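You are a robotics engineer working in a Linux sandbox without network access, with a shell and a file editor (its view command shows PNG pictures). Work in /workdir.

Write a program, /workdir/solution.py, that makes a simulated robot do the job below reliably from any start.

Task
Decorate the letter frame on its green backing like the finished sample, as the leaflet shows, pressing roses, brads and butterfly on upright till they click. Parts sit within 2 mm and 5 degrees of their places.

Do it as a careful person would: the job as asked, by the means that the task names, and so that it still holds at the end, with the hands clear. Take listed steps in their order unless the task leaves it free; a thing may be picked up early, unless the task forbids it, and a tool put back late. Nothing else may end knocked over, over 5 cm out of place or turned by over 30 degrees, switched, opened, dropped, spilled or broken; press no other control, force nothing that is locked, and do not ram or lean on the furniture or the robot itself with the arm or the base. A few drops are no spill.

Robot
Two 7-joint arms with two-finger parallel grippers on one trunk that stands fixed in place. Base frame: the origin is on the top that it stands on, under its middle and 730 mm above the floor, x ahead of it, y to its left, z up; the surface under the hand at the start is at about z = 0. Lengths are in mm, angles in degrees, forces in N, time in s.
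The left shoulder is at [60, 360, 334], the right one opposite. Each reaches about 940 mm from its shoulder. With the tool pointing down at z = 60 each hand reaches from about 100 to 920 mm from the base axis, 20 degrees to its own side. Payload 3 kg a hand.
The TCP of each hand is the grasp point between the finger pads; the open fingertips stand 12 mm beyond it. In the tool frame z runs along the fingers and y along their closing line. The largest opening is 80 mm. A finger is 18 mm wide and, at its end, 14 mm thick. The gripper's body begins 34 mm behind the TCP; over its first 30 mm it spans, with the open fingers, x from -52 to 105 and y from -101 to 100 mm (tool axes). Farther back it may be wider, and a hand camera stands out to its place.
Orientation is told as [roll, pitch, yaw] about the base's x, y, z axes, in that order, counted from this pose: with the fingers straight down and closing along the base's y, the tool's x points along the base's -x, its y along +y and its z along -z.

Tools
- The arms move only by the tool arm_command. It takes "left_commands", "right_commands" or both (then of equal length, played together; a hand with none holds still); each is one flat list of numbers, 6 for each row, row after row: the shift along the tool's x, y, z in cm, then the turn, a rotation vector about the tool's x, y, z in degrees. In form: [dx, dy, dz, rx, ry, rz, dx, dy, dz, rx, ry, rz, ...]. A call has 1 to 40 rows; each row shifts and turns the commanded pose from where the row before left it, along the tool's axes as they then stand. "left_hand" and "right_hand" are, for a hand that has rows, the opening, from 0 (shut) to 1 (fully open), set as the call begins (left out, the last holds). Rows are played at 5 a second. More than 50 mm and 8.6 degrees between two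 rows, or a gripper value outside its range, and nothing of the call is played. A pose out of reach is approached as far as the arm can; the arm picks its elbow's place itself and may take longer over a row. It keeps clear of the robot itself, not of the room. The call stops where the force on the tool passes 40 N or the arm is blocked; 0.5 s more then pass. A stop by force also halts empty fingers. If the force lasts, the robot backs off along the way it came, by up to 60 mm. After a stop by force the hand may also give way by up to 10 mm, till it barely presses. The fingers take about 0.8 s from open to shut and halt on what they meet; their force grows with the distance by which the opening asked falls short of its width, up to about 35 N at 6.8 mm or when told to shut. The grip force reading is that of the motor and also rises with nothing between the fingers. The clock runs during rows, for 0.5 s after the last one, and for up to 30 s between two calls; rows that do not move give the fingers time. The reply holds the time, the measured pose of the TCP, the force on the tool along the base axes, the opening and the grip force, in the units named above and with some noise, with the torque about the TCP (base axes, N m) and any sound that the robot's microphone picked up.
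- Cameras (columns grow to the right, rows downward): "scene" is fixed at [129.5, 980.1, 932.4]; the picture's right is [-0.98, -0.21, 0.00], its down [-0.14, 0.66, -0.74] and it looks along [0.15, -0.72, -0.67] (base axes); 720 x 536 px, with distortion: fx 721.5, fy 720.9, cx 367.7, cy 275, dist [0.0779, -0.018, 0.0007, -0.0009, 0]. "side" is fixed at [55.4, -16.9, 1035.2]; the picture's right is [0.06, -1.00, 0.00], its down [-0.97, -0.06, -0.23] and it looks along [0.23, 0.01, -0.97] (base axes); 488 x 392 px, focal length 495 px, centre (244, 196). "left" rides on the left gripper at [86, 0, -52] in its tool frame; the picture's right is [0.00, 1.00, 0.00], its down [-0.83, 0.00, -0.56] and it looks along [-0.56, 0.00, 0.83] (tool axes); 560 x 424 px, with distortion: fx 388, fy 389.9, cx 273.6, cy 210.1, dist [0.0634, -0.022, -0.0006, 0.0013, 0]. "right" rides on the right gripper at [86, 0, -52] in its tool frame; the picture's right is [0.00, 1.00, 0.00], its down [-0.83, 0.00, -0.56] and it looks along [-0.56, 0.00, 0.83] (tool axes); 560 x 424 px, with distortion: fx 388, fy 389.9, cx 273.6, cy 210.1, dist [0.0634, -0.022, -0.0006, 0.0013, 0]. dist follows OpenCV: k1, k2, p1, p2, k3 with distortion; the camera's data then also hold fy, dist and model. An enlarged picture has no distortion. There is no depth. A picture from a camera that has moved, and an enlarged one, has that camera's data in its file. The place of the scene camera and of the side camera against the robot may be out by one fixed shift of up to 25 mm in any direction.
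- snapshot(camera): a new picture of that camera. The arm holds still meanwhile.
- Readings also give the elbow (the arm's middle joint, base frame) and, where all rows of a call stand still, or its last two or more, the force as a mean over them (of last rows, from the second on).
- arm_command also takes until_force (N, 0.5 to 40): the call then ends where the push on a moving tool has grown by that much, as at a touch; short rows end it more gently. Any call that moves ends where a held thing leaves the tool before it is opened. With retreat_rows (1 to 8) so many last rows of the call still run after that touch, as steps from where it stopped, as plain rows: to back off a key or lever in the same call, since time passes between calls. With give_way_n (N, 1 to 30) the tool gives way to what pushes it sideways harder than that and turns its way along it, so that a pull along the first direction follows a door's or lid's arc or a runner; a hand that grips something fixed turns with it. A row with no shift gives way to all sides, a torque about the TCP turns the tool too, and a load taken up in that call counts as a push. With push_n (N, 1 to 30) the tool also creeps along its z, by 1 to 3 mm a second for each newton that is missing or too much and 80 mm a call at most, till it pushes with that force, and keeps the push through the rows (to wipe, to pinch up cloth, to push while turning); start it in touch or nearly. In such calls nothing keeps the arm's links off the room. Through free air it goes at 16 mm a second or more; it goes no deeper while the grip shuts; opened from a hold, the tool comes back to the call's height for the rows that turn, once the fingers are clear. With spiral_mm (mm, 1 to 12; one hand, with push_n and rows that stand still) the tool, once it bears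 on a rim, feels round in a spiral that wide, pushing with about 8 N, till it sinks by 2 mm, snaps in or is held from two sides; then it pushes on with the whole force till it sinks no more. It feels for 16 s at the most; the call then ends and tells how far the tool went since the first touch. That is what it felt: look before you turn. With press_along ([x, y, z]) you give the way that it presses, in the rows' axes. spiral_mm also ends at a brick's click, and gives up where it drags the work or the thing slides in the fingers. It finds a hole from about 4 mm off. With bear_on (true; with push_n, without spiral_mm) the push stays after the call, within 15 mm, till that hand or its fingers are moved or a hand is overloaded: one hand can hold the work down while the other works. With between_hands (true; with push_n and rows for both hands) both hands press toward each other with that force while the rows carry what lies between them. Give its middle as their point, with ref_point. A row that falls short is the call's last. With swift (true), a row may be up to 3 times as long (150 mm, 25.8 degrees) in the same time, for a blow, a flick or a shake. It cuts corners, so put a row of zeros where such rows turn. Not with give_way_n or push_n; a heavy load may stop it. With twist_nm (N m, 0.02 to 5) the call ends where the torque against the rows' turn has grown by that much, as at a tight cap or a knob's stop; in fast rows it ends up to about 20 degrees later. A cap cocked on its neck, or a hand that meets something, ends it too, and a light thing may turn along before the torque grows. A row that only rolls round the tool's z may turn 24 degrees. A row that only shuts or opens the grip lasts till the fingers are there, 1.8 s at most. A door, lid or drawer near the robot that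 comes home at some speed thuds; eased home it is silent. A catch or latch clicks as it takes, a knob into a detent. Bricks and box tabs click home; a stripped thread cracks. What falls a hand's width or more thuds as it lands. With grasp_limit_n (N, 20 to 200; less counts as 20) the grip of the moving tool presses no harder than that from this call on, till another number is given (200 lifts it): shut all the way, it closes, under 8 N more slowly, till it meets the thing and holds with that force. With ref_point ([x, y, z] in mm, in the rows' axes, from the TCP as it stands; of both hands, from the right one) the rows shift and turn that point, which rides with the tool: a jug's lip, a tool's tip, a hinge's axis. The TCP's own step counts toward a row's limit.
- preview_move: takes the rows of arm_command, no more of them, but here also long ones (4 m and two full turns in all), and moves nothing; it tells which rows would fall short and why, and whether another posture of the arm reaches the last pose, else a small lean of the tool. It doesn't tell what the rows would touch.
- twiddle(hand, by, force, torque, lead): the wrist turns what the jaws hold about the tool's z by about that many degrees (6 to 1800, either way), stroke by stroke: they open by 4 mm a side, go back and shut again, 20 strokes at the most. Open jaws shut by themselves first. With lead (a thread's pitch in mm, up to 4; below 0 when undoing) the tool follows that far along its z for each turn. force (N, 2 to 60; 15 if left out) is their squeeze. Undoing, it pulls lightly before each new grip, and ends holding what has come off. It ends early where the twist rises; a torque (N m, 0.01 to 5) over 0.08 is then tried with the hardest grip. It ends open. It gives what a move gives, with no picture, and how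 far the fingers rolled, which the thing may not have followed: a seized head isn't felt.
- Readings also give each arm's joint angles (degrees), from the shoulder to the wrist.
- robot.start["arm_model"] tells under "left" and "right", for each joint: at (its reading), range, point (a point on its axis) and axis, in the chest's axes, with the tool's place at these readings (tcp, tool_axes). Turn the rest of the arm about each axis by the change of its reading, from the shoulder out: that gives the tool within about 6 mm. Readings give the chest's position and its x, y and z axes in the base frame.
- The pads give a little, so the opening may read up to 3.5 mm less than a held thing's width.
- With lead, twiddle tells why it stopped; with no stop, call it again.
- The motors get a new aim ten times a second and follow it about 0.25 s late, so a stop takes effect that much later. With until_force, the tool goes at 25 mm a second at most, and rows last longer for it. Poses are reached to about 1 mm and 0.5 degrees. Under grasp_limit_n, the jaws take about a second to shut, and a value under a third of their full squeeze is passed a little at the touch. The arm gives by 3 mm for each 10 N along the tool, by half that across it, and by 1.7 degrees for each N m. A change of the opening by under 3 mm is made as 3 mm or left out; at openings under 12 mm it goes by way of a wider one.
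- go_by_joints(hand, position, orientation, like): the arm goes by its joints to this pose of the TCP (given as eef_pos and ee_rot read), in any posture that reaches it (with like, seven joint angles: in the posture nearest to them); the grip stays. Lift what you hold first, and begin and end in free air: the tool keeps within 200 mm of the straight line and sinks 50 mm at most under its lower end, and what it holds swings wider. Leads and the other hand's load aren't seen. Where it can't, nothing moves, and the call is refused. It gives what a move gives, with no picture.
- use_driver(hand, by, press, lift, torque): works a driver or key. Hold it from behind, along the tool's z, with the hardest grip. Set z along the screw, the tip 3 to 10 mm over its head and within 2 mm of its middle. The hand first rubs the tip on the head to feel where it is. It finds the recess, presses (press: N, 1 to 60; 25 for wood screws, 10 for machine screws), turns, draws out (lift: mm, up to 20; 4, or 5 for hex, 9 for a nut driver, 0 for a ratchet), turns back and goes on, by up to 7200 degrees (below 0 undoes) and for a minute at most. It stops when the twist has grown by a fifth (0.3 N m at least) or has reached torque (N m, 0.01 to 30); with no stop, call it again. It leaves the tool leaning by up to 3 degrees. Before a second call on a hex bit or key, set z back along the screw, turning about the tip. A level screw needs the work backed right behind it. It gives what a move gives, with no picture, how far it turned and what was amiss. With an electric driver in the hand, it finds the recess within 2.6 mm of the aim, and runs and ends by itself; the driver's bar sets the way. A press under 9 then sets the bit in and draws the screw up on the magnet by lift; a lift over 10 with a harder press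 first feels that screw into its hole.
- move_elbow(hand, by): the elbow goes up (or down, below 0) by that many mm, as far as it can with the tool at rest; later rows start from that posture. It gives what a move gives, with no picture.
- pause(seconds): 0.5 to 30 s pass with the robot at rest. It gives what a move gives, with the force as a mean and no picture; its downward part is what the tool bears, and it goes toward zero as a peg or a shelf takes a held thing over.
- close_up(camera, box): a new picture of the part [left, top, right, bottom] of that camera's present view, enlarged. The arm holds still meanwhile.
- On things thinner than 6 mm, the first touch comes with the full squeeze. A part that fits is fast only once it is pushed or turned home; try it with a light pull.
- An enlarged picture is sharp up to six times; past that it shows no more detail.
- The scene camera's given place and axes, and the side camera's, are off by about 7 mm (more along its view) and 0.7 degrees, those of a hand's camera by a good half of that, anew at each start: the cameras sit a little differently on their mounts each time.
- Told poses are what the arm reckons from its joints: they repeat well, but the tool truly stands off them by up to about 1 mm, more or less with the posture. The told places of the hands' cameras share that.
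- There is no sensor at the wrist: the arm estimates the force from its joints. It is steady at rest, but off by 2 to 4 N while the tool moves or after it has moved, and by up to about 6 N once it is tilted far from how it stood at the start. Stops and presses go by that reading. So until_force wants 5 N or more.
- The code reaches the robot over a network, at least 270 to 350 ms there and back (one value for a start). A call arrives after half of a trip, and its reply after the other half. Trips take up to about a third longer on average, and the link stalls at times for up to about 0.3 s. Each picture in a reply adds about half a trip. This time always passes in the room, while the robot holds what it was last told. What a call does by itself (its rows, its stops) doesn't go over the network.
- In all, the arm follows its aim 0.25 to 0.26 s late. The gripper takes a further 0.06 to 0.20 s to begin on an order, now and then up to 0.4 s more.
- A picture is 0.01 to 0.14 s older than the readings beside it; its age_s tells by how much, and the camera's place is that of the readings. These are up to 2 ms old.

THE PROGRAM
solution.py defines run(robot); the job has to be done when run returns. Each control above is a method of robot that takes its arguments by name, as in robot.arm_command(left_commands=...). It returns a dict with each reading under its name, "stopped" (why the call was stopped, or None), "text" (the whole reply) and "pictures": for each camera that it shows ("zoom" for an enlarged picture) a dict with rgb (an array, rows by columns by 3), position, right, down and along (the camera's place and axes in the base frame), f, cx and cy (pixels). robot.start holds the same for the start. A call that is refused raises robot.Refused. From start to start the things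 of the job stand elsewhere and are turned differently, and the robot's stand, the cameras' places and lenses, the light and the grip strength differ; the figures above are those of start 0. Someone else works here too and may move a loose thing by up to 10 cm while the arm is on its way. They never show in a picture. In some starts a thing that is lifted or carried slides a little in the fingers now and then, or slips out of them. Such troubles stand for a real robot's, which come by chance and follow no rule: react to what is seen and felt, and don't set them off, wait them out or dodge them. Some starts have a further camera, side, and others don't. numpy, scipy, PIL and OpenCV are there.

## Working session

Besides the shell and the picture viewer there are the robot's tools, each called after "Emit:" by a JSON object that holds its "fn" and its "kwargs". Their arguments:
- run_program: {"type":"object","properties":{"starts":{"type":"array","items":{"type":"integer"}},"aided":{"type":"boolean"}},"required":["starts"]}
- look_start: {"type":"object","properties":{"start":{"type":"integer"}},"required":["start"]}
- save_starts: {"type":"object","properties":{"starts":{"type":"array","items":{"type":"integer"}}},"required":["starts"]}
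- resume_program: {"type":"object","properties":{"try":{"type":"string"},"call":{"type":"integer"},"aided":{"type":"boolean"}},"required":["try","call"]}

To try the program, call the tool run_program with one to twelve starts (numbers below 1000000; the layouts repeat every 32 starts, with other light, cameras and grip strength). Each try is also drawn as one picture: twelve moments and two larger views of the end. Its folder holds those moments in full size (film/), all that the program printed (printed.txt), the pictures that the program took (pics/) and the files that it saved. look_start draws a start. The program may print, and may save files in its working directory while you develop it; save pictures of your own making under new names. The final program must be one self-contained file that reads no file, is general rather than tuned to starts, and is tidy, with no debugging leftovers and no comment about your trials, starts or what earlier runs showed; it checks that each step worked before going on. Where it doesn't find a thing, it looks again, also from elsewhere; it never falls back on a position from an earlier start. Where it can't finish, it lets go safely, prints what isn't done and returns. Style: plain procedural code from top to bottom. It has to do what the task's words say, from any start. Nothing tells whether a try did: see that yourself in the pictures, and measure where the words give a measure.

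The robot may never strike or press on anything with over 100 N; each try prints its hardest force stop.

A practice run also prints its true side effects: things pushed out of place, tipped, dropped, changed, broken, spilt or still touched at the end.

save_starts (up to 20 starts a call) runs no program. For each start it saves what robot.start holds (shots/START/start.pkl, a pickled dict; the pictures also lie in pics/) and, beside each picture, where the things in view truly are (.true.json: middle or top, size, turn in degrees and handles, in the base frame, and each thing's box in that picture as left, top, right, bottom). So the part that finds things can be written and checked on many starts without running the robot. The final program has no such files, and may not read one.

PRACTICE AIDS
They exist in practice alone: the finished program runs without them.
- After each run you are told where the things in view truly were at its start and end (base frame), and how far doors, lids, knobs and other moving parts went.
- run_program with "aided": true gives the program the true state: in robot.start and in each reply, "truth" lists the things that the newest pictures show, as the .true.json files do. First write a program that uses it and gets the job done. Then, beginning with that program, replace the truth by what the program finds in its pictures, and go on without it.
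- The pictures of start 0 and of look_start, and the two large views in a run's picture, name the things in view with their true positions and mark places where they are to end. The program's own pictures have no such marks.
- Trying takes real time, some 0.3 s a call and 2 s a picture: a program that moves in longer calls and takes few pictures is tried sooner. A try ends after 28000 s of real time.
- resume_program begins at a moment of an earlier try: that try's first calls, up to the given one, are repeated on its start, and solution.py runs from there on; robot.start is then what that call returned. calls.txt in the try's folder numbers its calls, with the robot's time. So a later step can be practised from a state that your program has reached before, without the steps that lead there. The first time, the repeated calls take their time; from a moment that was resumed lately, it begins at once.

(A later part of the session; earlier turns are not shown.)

Emit:
{"fn": "run_program", "kwargs": {"starts": [384,385,386,388,390,392,396,398,399,401,408,410]}}

```text
start 384: the program ran to its end; ended at 1299 s after 742 calls; force stops 0; side effects: none; picture: runs/043_start384/film.png
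truly, at the start (base frame, mm): crackled frame middle [427.0, 317.0, 17.0], turned -84.0 degrees; dotted letter middle [441.0, -171.0, 13.0], turned -102.0 degrees; curled swirl middle [195.0, -358.0, 8.0], turned 145.0 degrees; long swirl middle [442.0, -316.0, 11.0], turned 174.0 degrees; leaf collar middle [339.0, -172.0, 10.0], turned 120.0 degrees; leaf collar middle [365.0, -267.0, 10.0], turned -165.0 degrees; cream frame rose middle [343.0, -358.0, 16.0], turned 39.0 degrees; pink frame rose middle [275.0, -325.0, 16.0], turned -90.0 degrees; teal frame rose middle [213.0, -116.0, 15.0], turned 83.0 degrees; teal frame rose middle [268.0, -154.0, 15.0], turned -15.0 degrees; teal frame rose middle [157.0, -256.0, 9.0], turned 135.0 degrees; bronze butterfly middle [333.0, 165.0, 13.0], turned 80.0 degrees; brass letter brad middle [292.0, 273.0, 12.0], turned 157.0 degrees; steel letter brad middle [258.0, 118.0, 12.0], turned 174.0 degrees; steel letter brad middle [160.0, 29.0, 6.0], turned -63.0 degrees; pearl brad middle [231.0, 176.0, 14.0], turned -19.0 degrees
truly, at the end (base frame, mm): crackled frame middle [350.0, -6.0, 25.0], turned -90.0 degrees; dotted letter middle [353.0, -5.0, 21.0], turned -90.0 degrees; curled swirl middle [420.0, 57.0, 27.0], turned -90.0 degrees; long swirl middle [290.0, -68.0, 27.0], turned -89.0 degrees; leaf collar middle [388.0, -66.0, 26.0], turned -161.0 degrees; leaf collar middle [325.0, 56.0, 26.0], turned 54.0 degrees; cream frame rose middle [324.0, 54.0, 41.0], turned -90.0 degrees; pink frame rose middle [390.0, -65.0, 40.0], turned -90.0 degrees; teal frame rose middle [272.0, 49.0, 31.0], turned -90.0 degrees; teal frame rose middle [371.0, 57.0, 31.0], turned -90.0 degrees; teal frame rose middle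 [345.0, -69.0, 31.0], turned -90.0 degrees; bronze butterfly middle [432.0, -5.0, 29.0], turned -90.0 degrees; brass letter brad middle [275.0, 14.0, 28.0], turned -91.0 degrees; steel letter brad middle [275.0, -34.0, 28.0], turned -89.0 degrees; steel letter brad middle [275.0, -10.0, 28.0], turned -89.0 degrees; pearl brad middle [428.0, -75.0, 30.0], turned -135.0 degrees
Setback: the curled swirl does not show as it should
Setback: the collar has missed its peg
Setback: the collar has missed its peg
All parts are in place.

start 385: the program ran to its end; ended at 1725 s after 973 calls; force stops 1, the hardest at 58 N; side effects: none; picture: runs/043_start385/film.png
truly, at the start (base frame, mm): crackled frame middle [370.0, 50.0, 17.0], turned -90.0 degrees; dotted letter middle [391.0, -369.0, 13.0], turned 93.0 degrees; curled swirl middle [160.0, -425.0, 8.0], turned -161.0 degrees; long swirl middle [427.0, -559.0, 8.0], turned -149.0 degrees; leaf collar middle [250.0, -413.0, 10.0], turned -67.0 degrees; leaf collar middle [276.0, -548.0, 10.0], turned 127.0 degrees; cream frame rose middle [166.0, -571.0, 11.0], turned -80.0 degrees; pink frame rose middle [461.0, -483.0, 16.0], turned 5.0 degrees; teal frame rose middle [179.0, -348.0, 15.0], turned -180.0 degrees; teal frame rose middle [350.0, -510.0, 15.0], turned 80.0 degrees; teal frame rose middle [160.0, -256.0, 11.0], turned -83.0 degrees; bronze butterfly middle [182.0, 135.0, 13.0], turned 159.0 degrees; brass letter brad middle [438.0, -85.0, 12.0], turned 88.0 degrees; steel letter brad middle [120.0, -147.0, 6.0], turned 120.0 degrees; steel letter brad middle [246.0, -74.0, 12.0], turned -97.0 degrees; pearl brad middle [217.0, 63.0, 14.0], turned -115.0 degrees
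truly, at the end (base frame, mm): crackled frame middle [351.0, -206.0, 25.0], turned -90.0 degrees; dotted letter middle [354.0, -205.0, 21.0], turned -90.0 degrees; curled swirl middle [422.0, -144.0, 27.0], turned -90.0 degrees; long swirl middle [291.0, -268.0, 27.0], turned -90.0 degrees; leaf collar middle [390.0, -264.0, 26.0], turned 126.0 degrees; leaf collar middle [324.0, -144.0, 26.0], turned 126.0 degrees; cream frame rose middle [325.0, -146.0, 41.0], turned -90.0 degrees; pink frame rose middle [391.0, -266.0, 40.0], turned -90.0 degrees; teal frame rose middle [346.0, -269.0, 31.0], turned -90.0 degrees; teal frame rose middle [372.0, -144.0, 31.0], turned -90.0 degrees; teal frame rose middle [273.0, -151.0, 31.0], turned -90.0 degrees; bronze butterfly middle [433.0, -206.0, 29.0], turned -90.0 degrees; brass letter brad middle [276.0, -186.0, 28.0], turned -93.0 degrees; steel letter brad middle [276.0, -210.0, 28.0], turned -90.0 degrees; steel letter brad middle [276.0, -234.0, 28.0], turned -90.0 degrees; pearl brad middle [440.0, -253.0, 30.0], turned -152.0 degrees
Setback: the long swirl has slipped out of the fingers
Setback: the letter has slipped out of the fingers
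Setback: the arm was stopped on its way
Setback: the arm was stopped on its way
Setback: the collar has slipped out of the fingers
Setback: the arm was stopped on its way
Setback: the arm was stopped on its way
Setback: the arm was stopped on its way
Setback: the arm was stopped on its way
Setback: the arm was stopped on its way
Setback: the collar has slipped out of the fingers
Setback: the teal rose has slipped out of the fingers
All parts are in place.

start 386: the program ran to its end; ended at 1305 s after 780 calls; force stops 0; side effects: none; picture: runs/043_start386/film.png
truly, at the start (base frame, mm): crackled frame middle [395.0, 152.0, 17.0], turned -7.0 degrees; dotted letter middle [418.0, -270.0, 13.0], turned -98.0 degrees; curled swirl middle [462.0, -351.0, 11.0], turned -114.0 degrees; long swirl middle [431.0, -459.0, 10.0], turned -101.0 degrees; leaf collar middle [162.0, -85.0, 5.0], turned -39.0 degrees; leaf collar middle [265.0, -351.0, 10.0], turned -77.0 degrees; cream frame rose middle [275.0, -271.0, 16.0], turned 117.0 degrees; pink frame rose middle [360.0, -420.0, 16.0], turned 119.0 degrees; teal frame rose middle [208.0, -452.0, 15.0], turned 5.0 degrees; teal frame rose middle [322.0, -475.0, 9.0], turned -89.0 degrees; teal frame rose middle [155.0, -286.0, 10.0], turned -37.0 degrees; bronze butterfly middle [218.0, 268.0, 7.0], turned -82.0 degrees; brass letter brad middle [159.0, 198.0, 6.0], turned 39.0 degrees; steel letter brad middle [234.0, 98.0, 12.0], turned 130.0 degrees; steel letter brad middle [177.0, 77.0, 12.0], turned -117.0 degrees; pearl brad middle [257.0, 298.0, 7.0], turned -108.0 degrees
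truly, at the end (base frame, mm): crackled frame middle [351.0, -105.0, 25.0], turned -90.0 degrees; dotted letter middle [354.0, -105.0, 21.0], turned -90.0 degrees; curled swirl middle [421.0, -43.0, 27.0], turned -91.0 degrees; long swirl middle [290.0, -167.0, 27.0], turned -90.0 degrees; leaf collar middle [325.0, -48.0, 26.0], turned -90.0 degrees; leaf collar middle [392.0, -164.0, 26.0], turned 54.0 degrees; cream frame rose middle [325.0, -45.0, 41.0], turned -90.0 degrees; pink frame rose middle [391.0, -165.0, 40.0], turned -90.0 degrees; teal frame rose middle [372.0, -43.0, 31.0], turned -90.0 degrees; teal frame rose middle [346.0, -168.0, 31.0], turned -90.0 degrees; teal frame rose middle [273.0, -50.0, 31.0], turned -90.0 degrees; bronze butterfly middle [433.0, -105.0, 29.0], turned -90.0 degrees; brass letter brad middle [276.0, -85.0, 28.0], turned -90.0 degrees; steel letter brad middle [276.0, -133.0, 28.0], turned -91.0 degrees; steel letter brad middle [276.0, -109.0, 28.0], turned -92.0 degrees; pearl brad middle [440.0, -152.0, 30.0], turned 139.0 degrees
Setback: the curled swirl does not show as it should
All parts are in place.

start 388: the program ran to its end; ended at 1305 s after 732 calls; force stops 0; side effects: none; picture: runs/043_start388/film.png
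truly, at the start (base frame, mm): crackled frame middle [370.0, 350.0, 17.0], turned -90.0 degrees; dotted letter middle [296.0, -178.0, 13.0], turned -5.0 degrees; curled swirl middle [462.0, -164.0, 11.0], turned -94.0 degrees; long swirl middle [466.0, -264.0, 8.0], turned 174.0 degrees; leaf collar middle [379.0, -81.0, 10.0], turned 157.0 degrees; leaf collar middle [192.0, 108.0, 10.0], turned 30.0 degrees; cream frame rose middle [315.0, -278.0, 12.0], turned -175.0 degrees; pink frame rose middle [246.0, -280.0, 10.0], turned 114.0 degrees; teal frame rose middle [173.0, 37.0, 15.0], turned 178.0 degrees; teal frame rose middle [208.0, -41.0, 15.0], turned -10.0 degrees; teal frame rose middle [226.0, -199.0, 15.0], turned 111.0 degrees; bronze butterfly middle [178.0, 253.0, 13.0], turned 18.0 degrees; brass letter brad middle [235.0, 309.0, 12.0], turned -122.0 degrees; steel letter brad middle [159.0, 202.0, 6.0], turned 178.0 degrees; steel letter brad middle [218.0, 465.0, 6.0], turned -127.0 degrees; pearl brad middle [486.0, 196.0, 14.0], turned 31.0 degrees
truly, at the end (base frame, mm): crackled frame middle [351.0, 95.0, 25.0], turned -90.0 degrees; dotted letter middle [354.0, 96.0, 21.0], turned -90.0 degrees; curled swirl middle [421.0, 157.0, 27.0], turned -90.0 degrees; long swirl middle [290.0, 33.0, 27.0], turned -90.0 degrees; leaf collar middle [394.0, 35.0, 26.0], turned -18.0 degrees; leaf collar middle [324.0, 157.0, 26.0], turned 127.0 degrees; cream frame rose middle [325.0, 155.0, 41.0], turned -90.0 degrees; pink frame rose middle [391.0, 35.0, 40.0], turned -90.0 degrees; teal frame rose middle [273.0, 150.0, 31.0], turned -90.0 degrees; teal frame rose middle [372.0, 157.0, 31.0], turned -90.0 degrees; teal frame rose middle [346.0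, 32.0, 31.0], turned -90.0 degrees; bronze butterfly middle [433.0, 95.0, 29.0], turned -90.0 degrees; brass letter brad middle [276.0, 115.0, 28.0], turned -91.0 degrees; steel letter brad middle [276.0, 91.0, 28.0], turned -90.0 degrees; steel letter brad middle [276.0, 67.0, 28.0], turned -89.0 degrees; pearl brad middle [440.0, 48.0, 30.0], turned 92.0 degrees
All parts are in place.

start 390: the program ran to its end; ended at 1327 s after 767 calls; force stops 0; side effects: none; picture: runs/043_start390/film.png
truly, at the start (base frame, mm): crackled frame middle [395.0, 239.0, 17.0], turned 173.0 degrees; dotted letter middle [418.0, -270.0, 13.0], turned -98.0 degrees; curled swirl middle [391.0, -344.0, 11.0], turned 81.0 degrees; long swirl middle [428.0, -421.0, 11.0], turned -100.0 degrees; leaf collar middle [287.0, -263.0, 10.0], turned -60.0 degrees; leaf collar middle [225.0, -388.0, 10.0], turned -161.0 degrees; cream frame rose middle [354.0, -449.0, 16.0], turned -144.0 degrees; pink frame rose middle [284.0, -461.0, 16.0], turned -55.0 degrees; teal frame rose middle [218.0, -479.0, 9.0], turned -89.0 degrees; teal frame rose middle [159.0, -232.0, 11.0], turned 59.0 degrees; teal frame rose middle [222.0, -305.0, 15.0], turned -179.0 degrees; bronze butterfly middle [182.0, 253.0, 13.0], turned 172.0 degrees; brass letter brad middle [156.0, 95.0, 6.0], turned -171.0 degrees; steel letter brad middle [174.0, 35.0, 12.0], turned -7.0 degrees; steel letter brad middle [176.0, 132.0, 12.0], turned -143.0 degrees; pearl brad middle [186.0, -128.0, 14.0], turned 78.0 degrees
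truly, at the end (base frame, mm): crackled frame middle [351.0, -105.0, 25.0], turned -90.0 degrees; dotted letter middle [353.0, -105.0, 21.0], turned -90.0 degrees; curled swirl middle [421.0, -43.0, 27.0], turned -90.0 degrees; long swirl middle [290.0, -167.0, 27.0], turned -90.0 degrees; leaf collar middle [327.0, -46.0, 26.0], turned -18.0 degrees; leaf collar middle [388.0, -166.0, 26.0], turned -161.0 degrees; cream frame rose middle [325.0, -45.0, 41.0], turned -90.0 degrees; pink frame rose middle [391.0, -165.0, 40.0], turned -90.0 degrees; teal frame rose middle [346.0, -168.0, 31.0], turned -90.0 degrees; teal frame rose middle [273.0, -50.0, 31.0], turned -90.0 degrees; teal frame rose middle [372.0, -43.0, 31.0], turned -90.0 degrees; bronze butterfly middle [433.0, -105.0, 29.0], turned -91.0 degrees; brass letter brad middle [276.0, -85.0, 28.0], turned -90.0 degrees; steel letter brad middle [276.0, -133.0, 28.0], turned -89.0 degrees; steel letter brad middle [276.0, -109.0, 28.0], turned -90.0 degrees; pearl brad middle [429.0, -175.0, 30.0], turned -37.0 degrees
Setback: the collar has missed its peg
All parts are in place.

start 392: the program ran to its end; ended at 1546 s after 913 calls; force stops 0; side effects: lf leaves1 broken; picture: runs/043_start392/film.png
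truly, at the start (base frame, mm): crackled frame middle [173.0, 158.0, 15.0], turned 95.0 degrees; dotted letter middle [418.0, -370.0, 13.0], turned -98.0 degrees; curled swirl middle [444.0, -489.0, 11.0], turned -42.0 degrees; long swirl middle [196.0, -532.0, 11.0], turned -89.0 degrees; leaf collar middle [316.0, -418.0, 10.0], turned -119.0 degrees; leaf collar middle [167.0, -164.0, 9.0], turned 70.0 degrees; cream frame rose middle [292.0, -501.0, 16.0], turned 35.0 degrees; pink frame rose middle [203.0, -280.0, 16.0], turned 160.0 degrees; teal frame rose middle [317.0, -321.0, 15.0], turned -89.0 degrees; teal frame rose middle [204.0, -228.0, 15.0], turned 2.0 degrees; teal frame rose middle [174.0, -470.0, 15.0], turned 86.0 degrees; bronze butterfly middle [223.0, -47.0, 13.0], turned -116.0 degrees; brass letter brad middle [191.0, -107.0, 12.0], turned 106.0 degrees; steel letter brad middle [293.0, -66.0, 12.0], turned -33.0 degrees; steel letter brad middle [234.0, 33.0, 12.0], turned -44.0 degrees; pearl brad middle [159.0, -44.0, 8.0], turned -3.0 degrees
truly, at the end (base frame, mm): crackled frame middle [350.0, -206.0, 25.0], turned -90.0 degrees; dotted letter middle [354.0, -206.0, 21.0], turned -90.0 degrees; curled swirl middle [421.0, -144.0, 27.0], turned -90.0 degrees; long swirl middle [290.0, -268.0, 27.0], turned -90.0 degrees; leaf collar middle [387.0, -267.0, 26.0], turned -162.0 degrees; leaf collar middle [326.0, -147.0, 26.0], turned -19.0 degrees; cream frame rose middle [324.0, -146.0, 41.0], turned -90.0 degrees; pink frame rose middle [390.0, -266.0, 40.0], turned -90.0 degrees; teal frame rose middle [345.0, -269.0, 31.0], turned -90.0 degrees; teal frame rose middle [371.0, -144.0, 31.0], turned -90.0 degrees; teal frame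 rose middle [272.0, -151.0, 31.0], turned -90.0 degrees; bronze butterfly middle [432.0, -206.0, 29.0], turned -90.0 degrees; brass letter brad middle [275.0, -186.0, 28.0], turned -91.0 degrees; steel letter brad middle [275.0, -210.0, 28.0], turned -89.0 degrees; steel letter brad middle [275.0, -234.0, 28.0], turned -88.0 degrees; pearl brad middle [439.0, -253.0, 30.0], turned -95.0 degrees
Setback: the collar has missed its peg
Setback: the collar has missed its peg
Setback: the collar has missed its peg
Setback: the collar has slipped out of the fingers
All parts are in place.

start 396: the program ran to its end; ended at 1425 s after 857 calls; force stops 1, the hardest at 74 N; side effects: none; picture: runs/043_start396/film.png
truly, at the start (base frame, mm): crackled frame middle [408.0, 55.0, 17.0], turned -5.0 degrees; dotted letter middle [418.0, -370.0, 13.0], turned -98.0 degrees; curled swirl middle [436.0, -449.0, 11.0], turned -78.0 degrees; long swirl middle [428.0, -521.0, 11.0], turned -100.0 degrees; leaf collar middle [323.0, -550.0, 10.0], turned -122.0 degrees; leaf collar middle [311.0, -457.0, 10.0], turned -65.0 degrees; cream frame rose middle [182.0, -536.0, 16.0], turned -179.0 degrees; pink frame rose middle [184.0, -328.0, 16.0], turned 4.0 degrees; teal frame rose middle [377.0, -454.0, 15.0], turned 174.0 degrees; teal frame rose middle [160.0, -173.0, 9.0], turned 98.0 degrees; teal frame rose middle [220.0, -475.0, 15.0], turned 10.0 degrees; bronze butterfly middle [172.0, -66.0, 13.0], turned 167.0 degrees; brass letter brad middle [155.0, 102.0, 6.0], turned -142.0 degrees; steel letter brad middle [178.0, -227.0, 12.0], turned -12.0 degrees; steel letter brad middle [173.0, 167.0, 6.0], turned -14.0 degrees; pearl brad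 middle [185.0, -114.0, 14.0], turned 161.0 degrees
truly, at the end (base frame, mm): crackled frame middle [351.0, -206.0, 25.0], turned -90.0 degrees; dotted letter middle [354.0, -206.0, 21.0], turned -90.0 degrees; curled swirl middle [421.0, -144.0, 27.0], turned -90.0 degrees; long swirl middle [290.0, -268.0, 27.0], turned -89.0 degrees; leaf collar middle [327.0, -146.0, 26.0], turned -17.0 degrees; leaf collar middle [391.0, -268.0, 26.0], turned -89.0 degrees; cream frame rose middle [325.0, -146.0, 41.0], turned -90.0 degrees; pink frame rose middle [391.0, -266.0, 40.0], turned -90.0 degrees; teal frame rose middle [273.0, -151.0, 31.0], turned -90.0 degrees; teal frame rose middle [372.0, -144.0, 31.0], turned -90.0 degrees; teal frame rose middle [346.0, -269.0, 31.0], turned -90.0 degrees; bronze butterfly middle [433.0, -206.0, 29.0], turned -89.0 degrees; brass letter brad middle [276.0, -186.0, 28.0], turned -90.0 degrees; steel letter brad middle [276.0, -234.0, 28.0], turned -89.0 degrees; steel letter brad middle [276.0, -210.0, 28.0], turned -90.0 degrees; pearl brad middle [429.0, -276.0, 31.0], turned 34.0 degrees
Setback: the curled swirl does not show as it should
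Setback: the letter has slid in the fingers
Setback: the arm was stopped on its way
Setback: the arm was stopped on its way
Setback: the arm was stopped on its way
Setback: the arm was stopped on its way
Setback: the arm was stopped on its way
Setback: the arm was stopped on its way
Setback: the teal rose has slipped out of the fingers
Not done: the pearl at [70.0, 78.0] gave no click

start 398: the program ran to its end; ended at 1235 s after 732 calls; force stops 0; side effects: none; picture: runs/043_start398/film.png
truly, at the start (base frame, mm): crackled frame middle [369.0, 111.0, 17.0], turned 97.0 degrees; dotted letter middle [418.0, -370.0, 13.0], turned -98.0 degrees; curled swirl middle [401.0, -456.0, 11.0], turned -74.0 degrees; long swirl middle [363.0, -532.0, 11.0], turned 93.0 degrees; leaf collar middle [466.0, -561.0, 10.0], turned -91.0 degrees; leaf collar middle [311.0, -457.0, 10.0], turned -65.0 degrees; cream frame rose middle [200.0, -512.0, 16.0], turned -77.0 degrees; pink frame rose middle [196.0, -242.0, 16.0], turned 35.0 degrees; teal frame rose middle [233.0, -408.0, 15.0], turned 73.0 degrees; teal frame rose middle [295.0, -579.0, 9.0], turned -170.0 degrees; teal frame rose middle [199.0, -157.0, 15.0], turned 104.0 degrees; bronze butterfly middle [160.0, 84.0, 8.0], turned 179.0 degrees; brass letter brad middle [488.0, -272.0, 12.0], turned 45.0 degrees; steel letter brad middle [210.0, 26.0, 12.0], turned -40.0 degrees; steel letter brad middle [269.0, -60.0, 12.0], turned 13.0 degrees; pearl brad middle [347.0, -93.0, 14.0], turned -87.0 degrees
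truly, at the end (base frame, mm): crackled frame middle [351.0, -206.0, 25.0], turned -90.0 degrees; dotted letter middle [354.0, -206.0, 21.0], turned -90.0 degrees; curled swirl middle [421.0, -144.0, 27.0], turned -90.0 degrees; long swirl middle [290.0, -268.0, 27.0], turned -90.0 degrees; leaf collar middle [327.0, -147.0, 26.0], turned -18.0 degrees; leaf collar middle [391.0, -268.0, 26.0], turned -90.0 degrees; cream frame rose middle [325.0, -146.0, 41.0], turned -90.0 degrees; pink frame rose middle [391.0, -266.0, 40.0], turned -90.0 degrees; teal frame rose middle [346.0, -269.0, 31.0], turned -90.0 degrees; teal frame rose middle [273.0, -151.0, 31.0], turned -90.0 degrees; teal frame rose middle [372.0, -144.0, 31.0], turned -90.0 degrees; bronze butterfly middle [432.0, -206.0, 29.0], turned -89.0 degrees; brass letter brad middle [276.0, -186.0, 28.0], turned -90.0 degrees; steel letter brad middle [276.0, -210.0, 28.0], turned -88.0 degrees; steel letter brad middle [276.0, -234.0, 28.0], turned -91.0 degrees; pearl brad middle [440.0, -253.0, 30.0], turned -56.0 degrees
Setback: the collar has missed its peg
All parts are in place.

start 399: the program ran to its end; ended at 1763 s after 989 calls; force stops 0; side effects: none; picture: runs/043_start399/film.png
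truly, at the start (base frame, mm): crackled frame middle [408.0, 134.0, 17.0], turned -2.0 degrees; dotted letter middle [380.0, -358.0, 13.0], turned 78.0 degrees; curled swirl middle [166.0, -283.0, 8.0], turned -170.0 degrees; long swirl middle [389.0, -448.0, 11.0], turned -114.0 degrees; leaf collar middle [182.0, -201.0, 10.0], turned 180.0 degrees; leaf collar middle [288.0, -454.0, 10.0], turned 177.0 degrees; cream frame rose middle [343.0, -578.0, 12.0], turned 71.0 degrees; pink frame rose middle [237.0, -524.0, 16.0], turned -150.0 degrees; teal frame rose middle [155.0, -117.0, 9.0], turned 131.0 degrees; teal frame rose middle [250.0, -368.0, 15.0], turned -15.0 degrees; teal frame rose middle [156.0, -457.0, 9.0], turned 75.0 degrees; bronze butterfly middle [161.0, 149.0, 8.0], turned 60.0 degrees; brass letter brad middle [214.0, -252.0, 12.0], turned 11.0 degrees; steel letter brad middle [285.0, 169.0, 6.0], turned -13.0 degrees; steel letter brad middle [157.0, 71.0, 6.0], turned 71.0 degrees; pearl brad middle [483.0, -166.0, 14.0], turned 62.0 degrees
truly, at the end (base frame, mm): crackled frame middle [351.0, -206.0, 25.0], turned -90.0 degrees; dotted letter middle [354.0, -206.0, 21.0], turned -90.0 degrees; curled swirl middle [421.0, -144.0, 27.0], turned -89.0 degrees; long swirl middle [290.0, -268.0, 27.0], turned -89.0 degrees; leaf collar middle [325.0, -144.0, 26.0], turned 54.0 degrees; leaf collar middle [389.0, -264.0, 26.0], turned 126.0 degrees; cream frame rose middle [325.0, -146.0, 41.0], turned -90.0 degrees; pink frame rose middle [391.0, -266.0, 40.0], turned -90.0 degrees; teal frame rose middle [273.0, -151.0, 31.0], turned -90.0 degrees; teal frame rose middle [372.0, -144.0, 31.0], turned -90.0 degrees; teal frame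 rose middle [346.0, -269.0, 31.0], turned -90.0 degrees; bronze butterfly middle [432.0, -206.0, 29.0], turned -90.0 degrees; brass letter brad middle [276.0, -186.0, 28.0], turned -90.0 degrees; steel letter brad middle [276.0, -234.0, 28.0], turned -90.0 degrees; steel letter brad middle [276.0, -210.0, 28.0], turned -91.0 degrees; pearl brad middle [440.0, -253.0, 30.0], turned -67.0 degrees
Setback: there is no way to grip the curled swirl
Setback: there is no way to grip the curled swirl
Setback: the letter does not sit on its pegs
Setback: the butterfly has slipped out of the fingers
Setback: the teal rose has slipped out of the fingers
Setback: the teal rose has slipped out of the fingers
Setback: the teal rose does not show as it should
Setback: the teal rose has slipped out of the fingers
All parts are in place.

start 401: the program ran to its end; ended at 1263 s after 754 calls; force stops 0; side effects: none; picture: runs/043_start401/film.png
truly, at the start (base frame, mm): crackled frame middle [355.0, 269.0, 17.0], turned 168.0 degrees; dotted letter middle [418.0, -220.0, 13.0], turned -98.0 degrees; curled swirl middle [436.0, -299.0, 11.0], turned -78.0 degrees; long swirl middle [422.0, -387.0, 11.0], turned 80.0 degrees; leaf collar middle [292.0, -269.0, 10.0], turned 9.0 degrees; leaf collar middle [158.0, -134.0, 5.0], turned -159.0 degrees; cream frame rose middle [308.0, -178.0, 16.0], turned -99.0 degrees; pink frame rose middle [209.0, -398.0, 16.0], turned -64.0 degrees; teal frame rose middle [178.0, -306.0, 15.0], turned 151.0 degrees; teal frame rose middle [221.0, -186.0, 15.0], turned 149.0 degrees; teal frame rose middle [349.0, -335.0, 15.0], turned 71.0 degrees; bronze butterfly middle [185.0, 24.0, 13.0], turned 138.0 degrees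; brass letter brad middle [200.0, 235.0, 12.0], turned 148.0 degrees; steel letter brad middle [207.0, 314.0, 8.0], turned 152.0 degrees; steel letter brad middle [159.0, 202.0, 6.0], turned 166.0 degrees; pearl brad middle [360.0, 70.0, 14.0], turned -86.0 degrees
truly, at the end (base frame, mm): crackled frame middle [350.0, -56.0, 25.0], turned -90.0 degrees; dotted letter middle [354.0, -55.0, 21.0], turned -90.0 degrees; curled swirl middle [421.0, 6.0, 27.0], turned -90.0 degrees; long swirl middle [290.0, -118.0, 27.0], turned -90.0 degrees; leaf collar middle [391.0, -114.0, 26.0], turned 55.0 degrees; leaf collar middle [322.0, 3.0, 26.0], turned -162.0 degrees; cream frame rose middle [324.0, 4.0, 41.0], turned -90.0 degrees; pink frame rose middle [390.0, -116.0, 40.0], turned -90.0 degrees; teal frame rose middle [345.0, -119.0, 31.0], turned -90.0 degrees; teal frame rose middle [272.0, -1.0, 31.0], turned -90.0 degrees; teal frame rose middle [371.0, 6.0, 31.0], turned -90.0 degrees; bronze butterfly middle [432.0, -56.0, 29.0], turned -90.0 degrees; brass letter brad middle [275.0, -36.0, 28.0], turned -91.0 degrees; steel letter brad middle [275.0, -84.0, 28.0], turned -90.0 degrees; steel letter brad middle [275.0, -60.0, 28.0], turned -90.0 degrees; pearl brad middle [439.0, -103.0, 30.0], turned -98.0 degrees
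Setback: the collar has slipped out of the fingers
Setback: the steel brad does not show as it should
All parts are in place.

start 408: the program ran to its end; ended at 1525 s after 855 calls; force stops 0; side effects: none; picture: runs/043_start408/film.png
truly, at the start (base frame, mm): crackled frame middle [347.0, 368.0, 16.0], turned 19.0 degrees; dotted letter middle [460.0, -174.0, 13.0], turned -5.0 degrees; curled swirl middle [438.0, -272.0, 11.0], turned 82.0 degrees; long swirl middle [431.0, -361.0, 9.0], turned 65.0 degrees; leaf collar middle [197.0, -345.0, 10.0], turned 153.0 degrees; leaf collar middle [310.0, -206.0, 10.0], turned -3.0 degrees; cream frame rose middle [345.0, -325.0, 16.0], turned -90.0 degrees; pink frame rose middle [295.0, -138.0, 16.0], turned 41.0 degrees; teal frame rose middle [217.0, -219.0, 15.0], turned -6.0 degrees; teal frame rose middle [171.0, -132.0, 15.0], turned 49.0 degrees; teal frame rose middle [287.0, -327.0, 15.0], turned 173.0 degrees; bronze butterfly middle [176.0, 293.0, 13.0], turned 24.0 degrees; brass letter brad middle [229.0, 213.0, 12.0], turned 81.0 degrees; steel letter brad middle [475.0, 144.0, 12.0], turned 5.0 degrees; steel letter brad middle [140.0, -9.0, 6.0], turned -52.0 degrees; pearl brad middle [486.0, 63.0, 14.0], turned 76.0 degrees
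truly, at the end (base frame, mm): crackled frame middle [350.0, -5.0, 25.0], turned -90.0 degrees; dotted letter middle [354.0, -5.0, 21.0], turned -90.0 degrees; curled swirl middle [421.0, 57.0, 27.0], turned -90.0 degrees; long swirl middle [290.0, -68.0, 27.0], turned -90.0 degrees; leaf collar middle [390.0, -68.0, 26.0], turned -90.0 degrees; leaf collar middle [327.0, 54.0, 26.0], turned -18.0 degrees; cream frame rose middle [324.0, 55.0, 41.0], turned -90.0 degrees; pink frame rose middle [390.0, -65.0, 40.0], turned -90.0 degrees; teal frame rose middle [345.0, -68.0, 31.0], turned -90.0 degrees; teal frame rose middle [371.0, 57.0, 31.0], turned -90.0 degrees; teal frame rose middle [272.0, 50.0, 31.0], turned -90.0 degrees; bronze butterfly middle [432.0, -5.0, 29.0], turned -90.0 degrees; brass letter brad middle [275.0, 15.0, 28.0], turned -90.0 degrees; steel letter brad middle [275.0, -33.0, 28.0], turned -92.0 degrees; steel letter brad middle [275.0, -9.0, 28.0], turned -87.0 degrees; pearl brad middle [439.0, -52.0, 30.0], turned 109.0 degrees
Setback: the steel brad has slipped out of the fingers
All parts are in place.

start 410: the program ran to its end; ended at 1413 s after 818 calls; force stops 0; side effects: none; picture: runs/043_start410/film.png
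truly, at the start (base frame, mm): crackled frame middle [360.0, 448.0, 17.0], turned -86.0 degrees; dotted letter middle [418.0, -70.0, 13.0], turned -98.0 degrees; curled swirl middle [293.0, -85.0, 11.0], turned -66.0 degrees; long swirl middle [466.0, -225.0, 11.0], turned -27.0 degrees; leaf collar middle [185.0, -280.0, 5.0], turned -5.0 degrees; leaf collar middle [159.0, -117.0, 5.0], turned 20.0 degrees; cream frame rose middle [265.0, -179.0, 16.0], turned -10.0 degrees; pink frame rose middle [202.0, -29.0, 16.0], turned -172.0 degrees; teal frame rose middle [215.0, -191.0, 15.0], turned 116.0 degrees; teal frame rose middle [378.0, -286.0, 9.0], turned -88.0 degrees; teal frame rose middle [159.0, 45.0, 9.0], turned 87.0 degrees; bronze butterfly middle [180.0, 414.0, 13.0], turned -15.0 degrees; brass letter brad middle [237.0, 309.0, 12.0], turned -7.0 degrees; steel letter brad middle [203.0, 346.0, 12.0], turned -50.0 degrees; steel letter brad middle [413.0, 278.0, 12.0], turned -41.0 degrees; pearl brad middle [249.0, 222.0, 14.0], turned 37.0 degrees
truly, at the end (base frame, mm): crackled frame middle [351.0, 96.0, 25.0], turned -90.0 degrees; dotted letter middle [353.0, 96.0, 21.0], turned -90.0 degrees; curled swirl middle [420.0, 159.0, 27.0], turned -90.0 degrees; long swirl middle [290.0, 34.0, 27.0], turned -90.0 degrees; leaf collar middle [327.0, 155.0, 26.0], turned -18.0 degrees; leaf collar middle [390.0, 39.0, 26.0], turned 126.0 degrees; cream frame rose middle [325.0, 156.0, 41.0], turned -90.0 degrees; pink frame rose middle [391.0, 36.0, 40.0], turned -90.0 degrees; teal frame rose middle [346.0, 33.0, 31.0], turned -90.0 degrees; teal frame rose middle [372.0, 158.0, 31.0], turned -90.0 degrees; teal frame rose middle [273.0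, 151.0, 31.0], turned -90.0 degrees; bronze butterfly middle [432.0, 96.0, 29.0], turned -89.0 degrees; brass letter brad middle [276.0, 116.0, 28.0], turned -90.0 degrees; steel letter brad middle [276.0, 92.0, 28.0], turned -91.0 degrees; steel letter brad middle [276.0, 68.0, 28.0], turned -91.0 degrees; pearl brad middle [429.0, 26.0, 30.0], turned -40.0 degrees
Setback: the curled swirl does not show as it should
Setback: the butterfly has slipped out of the fingers
Setback: the collar has missed its peg
Setback: there is no way to grip the pearl
All parts are in place.
```

```bash
cd /workdir; ls runs/043_start396 runs/043_start396/film; ls runs/043_start396/pics | wc -l; ls runs/043_start396/pics | head -8; cat runs/043_start396/printed.txt; grep -v "s arm_command$\|s go_by_joints$\|s close_up$\|s snapshot$" runs/043_start396/calls.txt | head -40 | cut -c1-250
```

```text
runs/043_start396:
calls.txt
film
film.png
pics
printed.txt
solution.py

runs/043_start396/film:
00_0s.png
01_47s.png
02_85s.png
03_142s.png
04_225s.png
05_353s.png
06_489s.png
07_675s.png
08_835s.png
09_1028s.png
10_1201s.png
11_1425s.png
520
000_left.json
000_left.png
000_right.json
000_right.png
000_scene.json
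000_scene.png
000_side.json
000_side.png
Setback: the curled swirl does not show as it should
Setback: the letter has slid in the fingers
Setback: the arm was stopped on its way
Setback: the arm was stopped on its way
Setback: the arm was stopped on its way
Setback: the arm was stopped on its way
Setback: the arm was stopped on its way
Setback: the arm was stopped on its way
Setback: the teal rose has slipped out of the fingers
Not done: the pearl at [70.0, 78.0] gave no click
```

View /workdir/runs/043_start396/film.png

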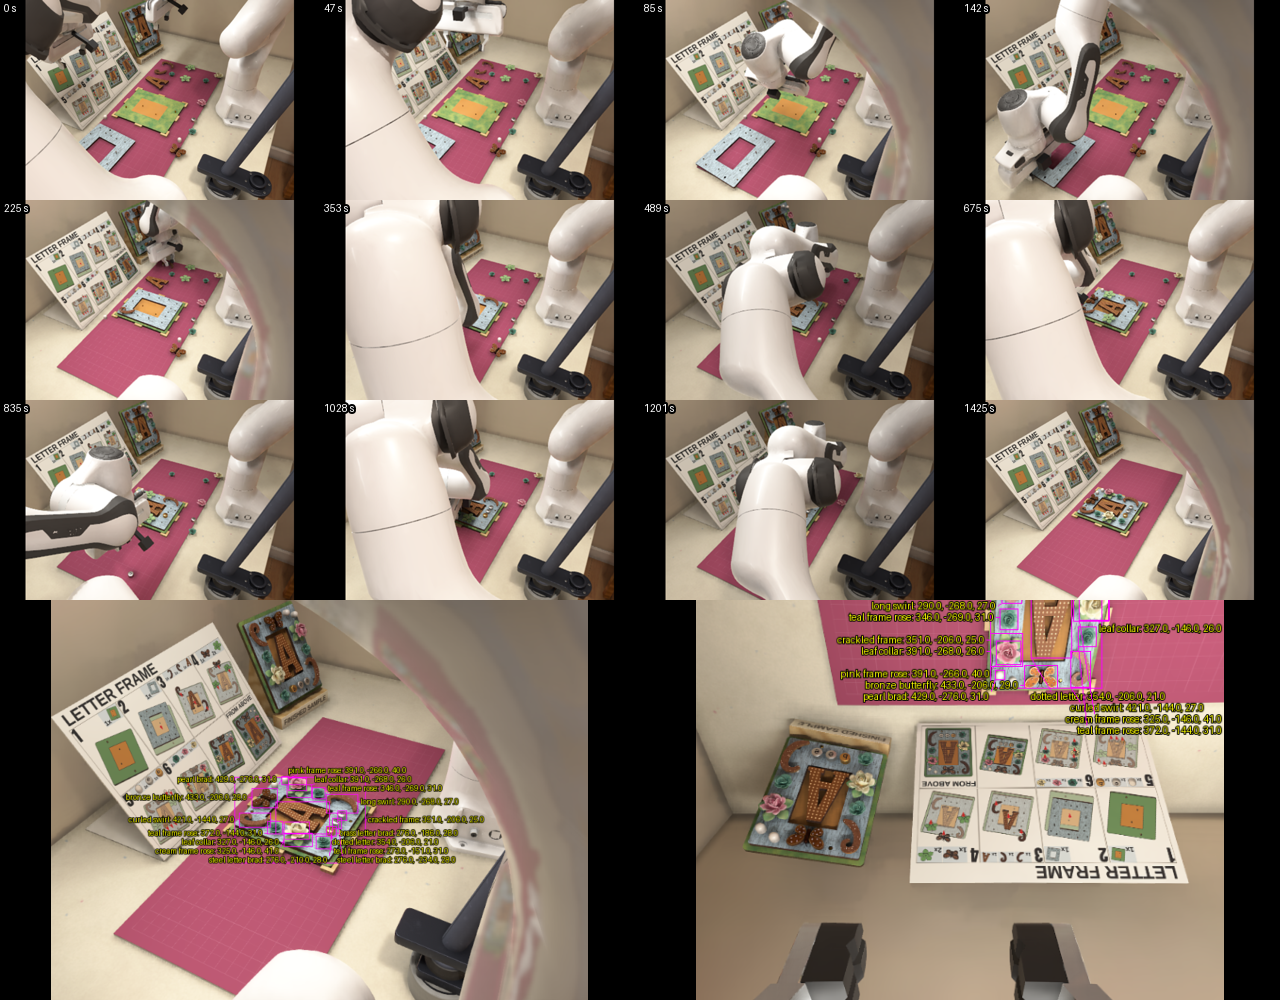

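```bash
cd /workdir && ls runs/043_start396 runs/043_start396/film && cat runs/043_start396/printed.txt && wc -l src/* && head -c 1500 runs/043_start396/calls.txt
```

```text
runs/043_start396:
calls.txt
film
film.png
pics
printed.txt
solution.py

runs/043_start396/film:
00_0s.png
01_47s.png
02_85s.png
03_142s.png
04_225s.png
05_353s.png
06_489s.png
07_675s.png
08_835s.png
09_1028s.png
10_1201s.png
11_1425s.png
Setback: the curled swirl does not show as it should
Setback: the letter has slid in the fingers
Setback: the arm was stopped on its way
Setback: the arm was stopped on its way
Setback: the arm was stopped on its way
Setback: the arm was stopped on its way
Setback: the arm was stopped on its way
Setback: the arm was stopped on its way
Setback: the teal rose has slipped out of the fingers
Not done: the pearl at [70.0, 78.0] gave no click
    13 src/00_head.py
   203 src/10_arm.py
   240 src/20_motion.py
   100 src/30_pictures.py
   125 src/35_edges.py
    59 src/40_tables.py
    93 src/42_shapes.py
    54 src/44_kinds.py
    75 src/45_fitting.py
   177 src/50_spotting.py
   246 src/55_search.py
   374 src/60_planning.py
   272 src/70_handling.py
   127 src/80_seating.py
   159 src/90_run.py
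  2317 total
1 2.4 s go_by_joints
2 4.3 s go_by_joints
3 5.3 s arm_command
4 5.6 s close_up
5 8.1 s go_by_joints
6 9.1 s arm_command
7 9.4 s close_up
8 11.9 s go_by_joints
9 13.0 s arm_command
10 13.3 s close_up
11 15.8 s go_by_joints
12 16.9 s arm_command
13 17.2 s close_up
14 19.8 s go_by_joints
15 20.7 s arm_command
16 21.0 s close_up
17 22.9 s go_by_joints
18 23.9 s arm_command
19 24.2 s close_up
20 28.2 s go_by_joints
21 30.5 s go_by_joints
22 31.6 s arm_command
23 31.9 s close_up
24 33.0 s close_up
25 35.2 s close_up
26 41.3 s go_by_joints
27 42.3 s arm_command
28 42.6 s close_up
29 43.6 s close_up
30 45.1 s close_up
31 47.3 s close_up
32 48.9 s close_up
33 50.8 s close_up
34 52.3 s close_up
35 55.7 s close_up
36 61.0 s go_by_joints
37 63.2 s go_by_joints
38 65.2 s go_by_joints
39 66.2 s arm_command
40 66.5 s close_up
41 69.2 s go_by_joints
42 70.2 s arm_command
43 70.5 s close_up
44 73.0 s go_by_joints
45 76.8 s arm_command
46 77.8 s arm_command
47 78.1 s close_up
48 81.0 s go_by_joints
49 82.1 s arm_command
50 82.4 s close_up
51 85.4 s go_by_joints
52 86.4 s arm_command
53 86.7 s close_up
54 90.6 s go_by_joints
55 92.9 s go_by_joints
56 93.9 s arm_command
57 94.3 s close_up
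58 95.2 s close_up
59 98.2 s close_up
60 99.9 s close_up
61 101.7 s close_up
62 103.0 s close_up
63 104.6 s close_up
64 106.2 s close_up
65 107.5 s close_up
66 109.3 s close_up
67 110.7 s close_up
68 113.9 s close_up
69 117.2 s close_up
70 122.1 s go_by_joints
71 124.1 s go_by_joints
72 125.1 s arm_command
73 1
```

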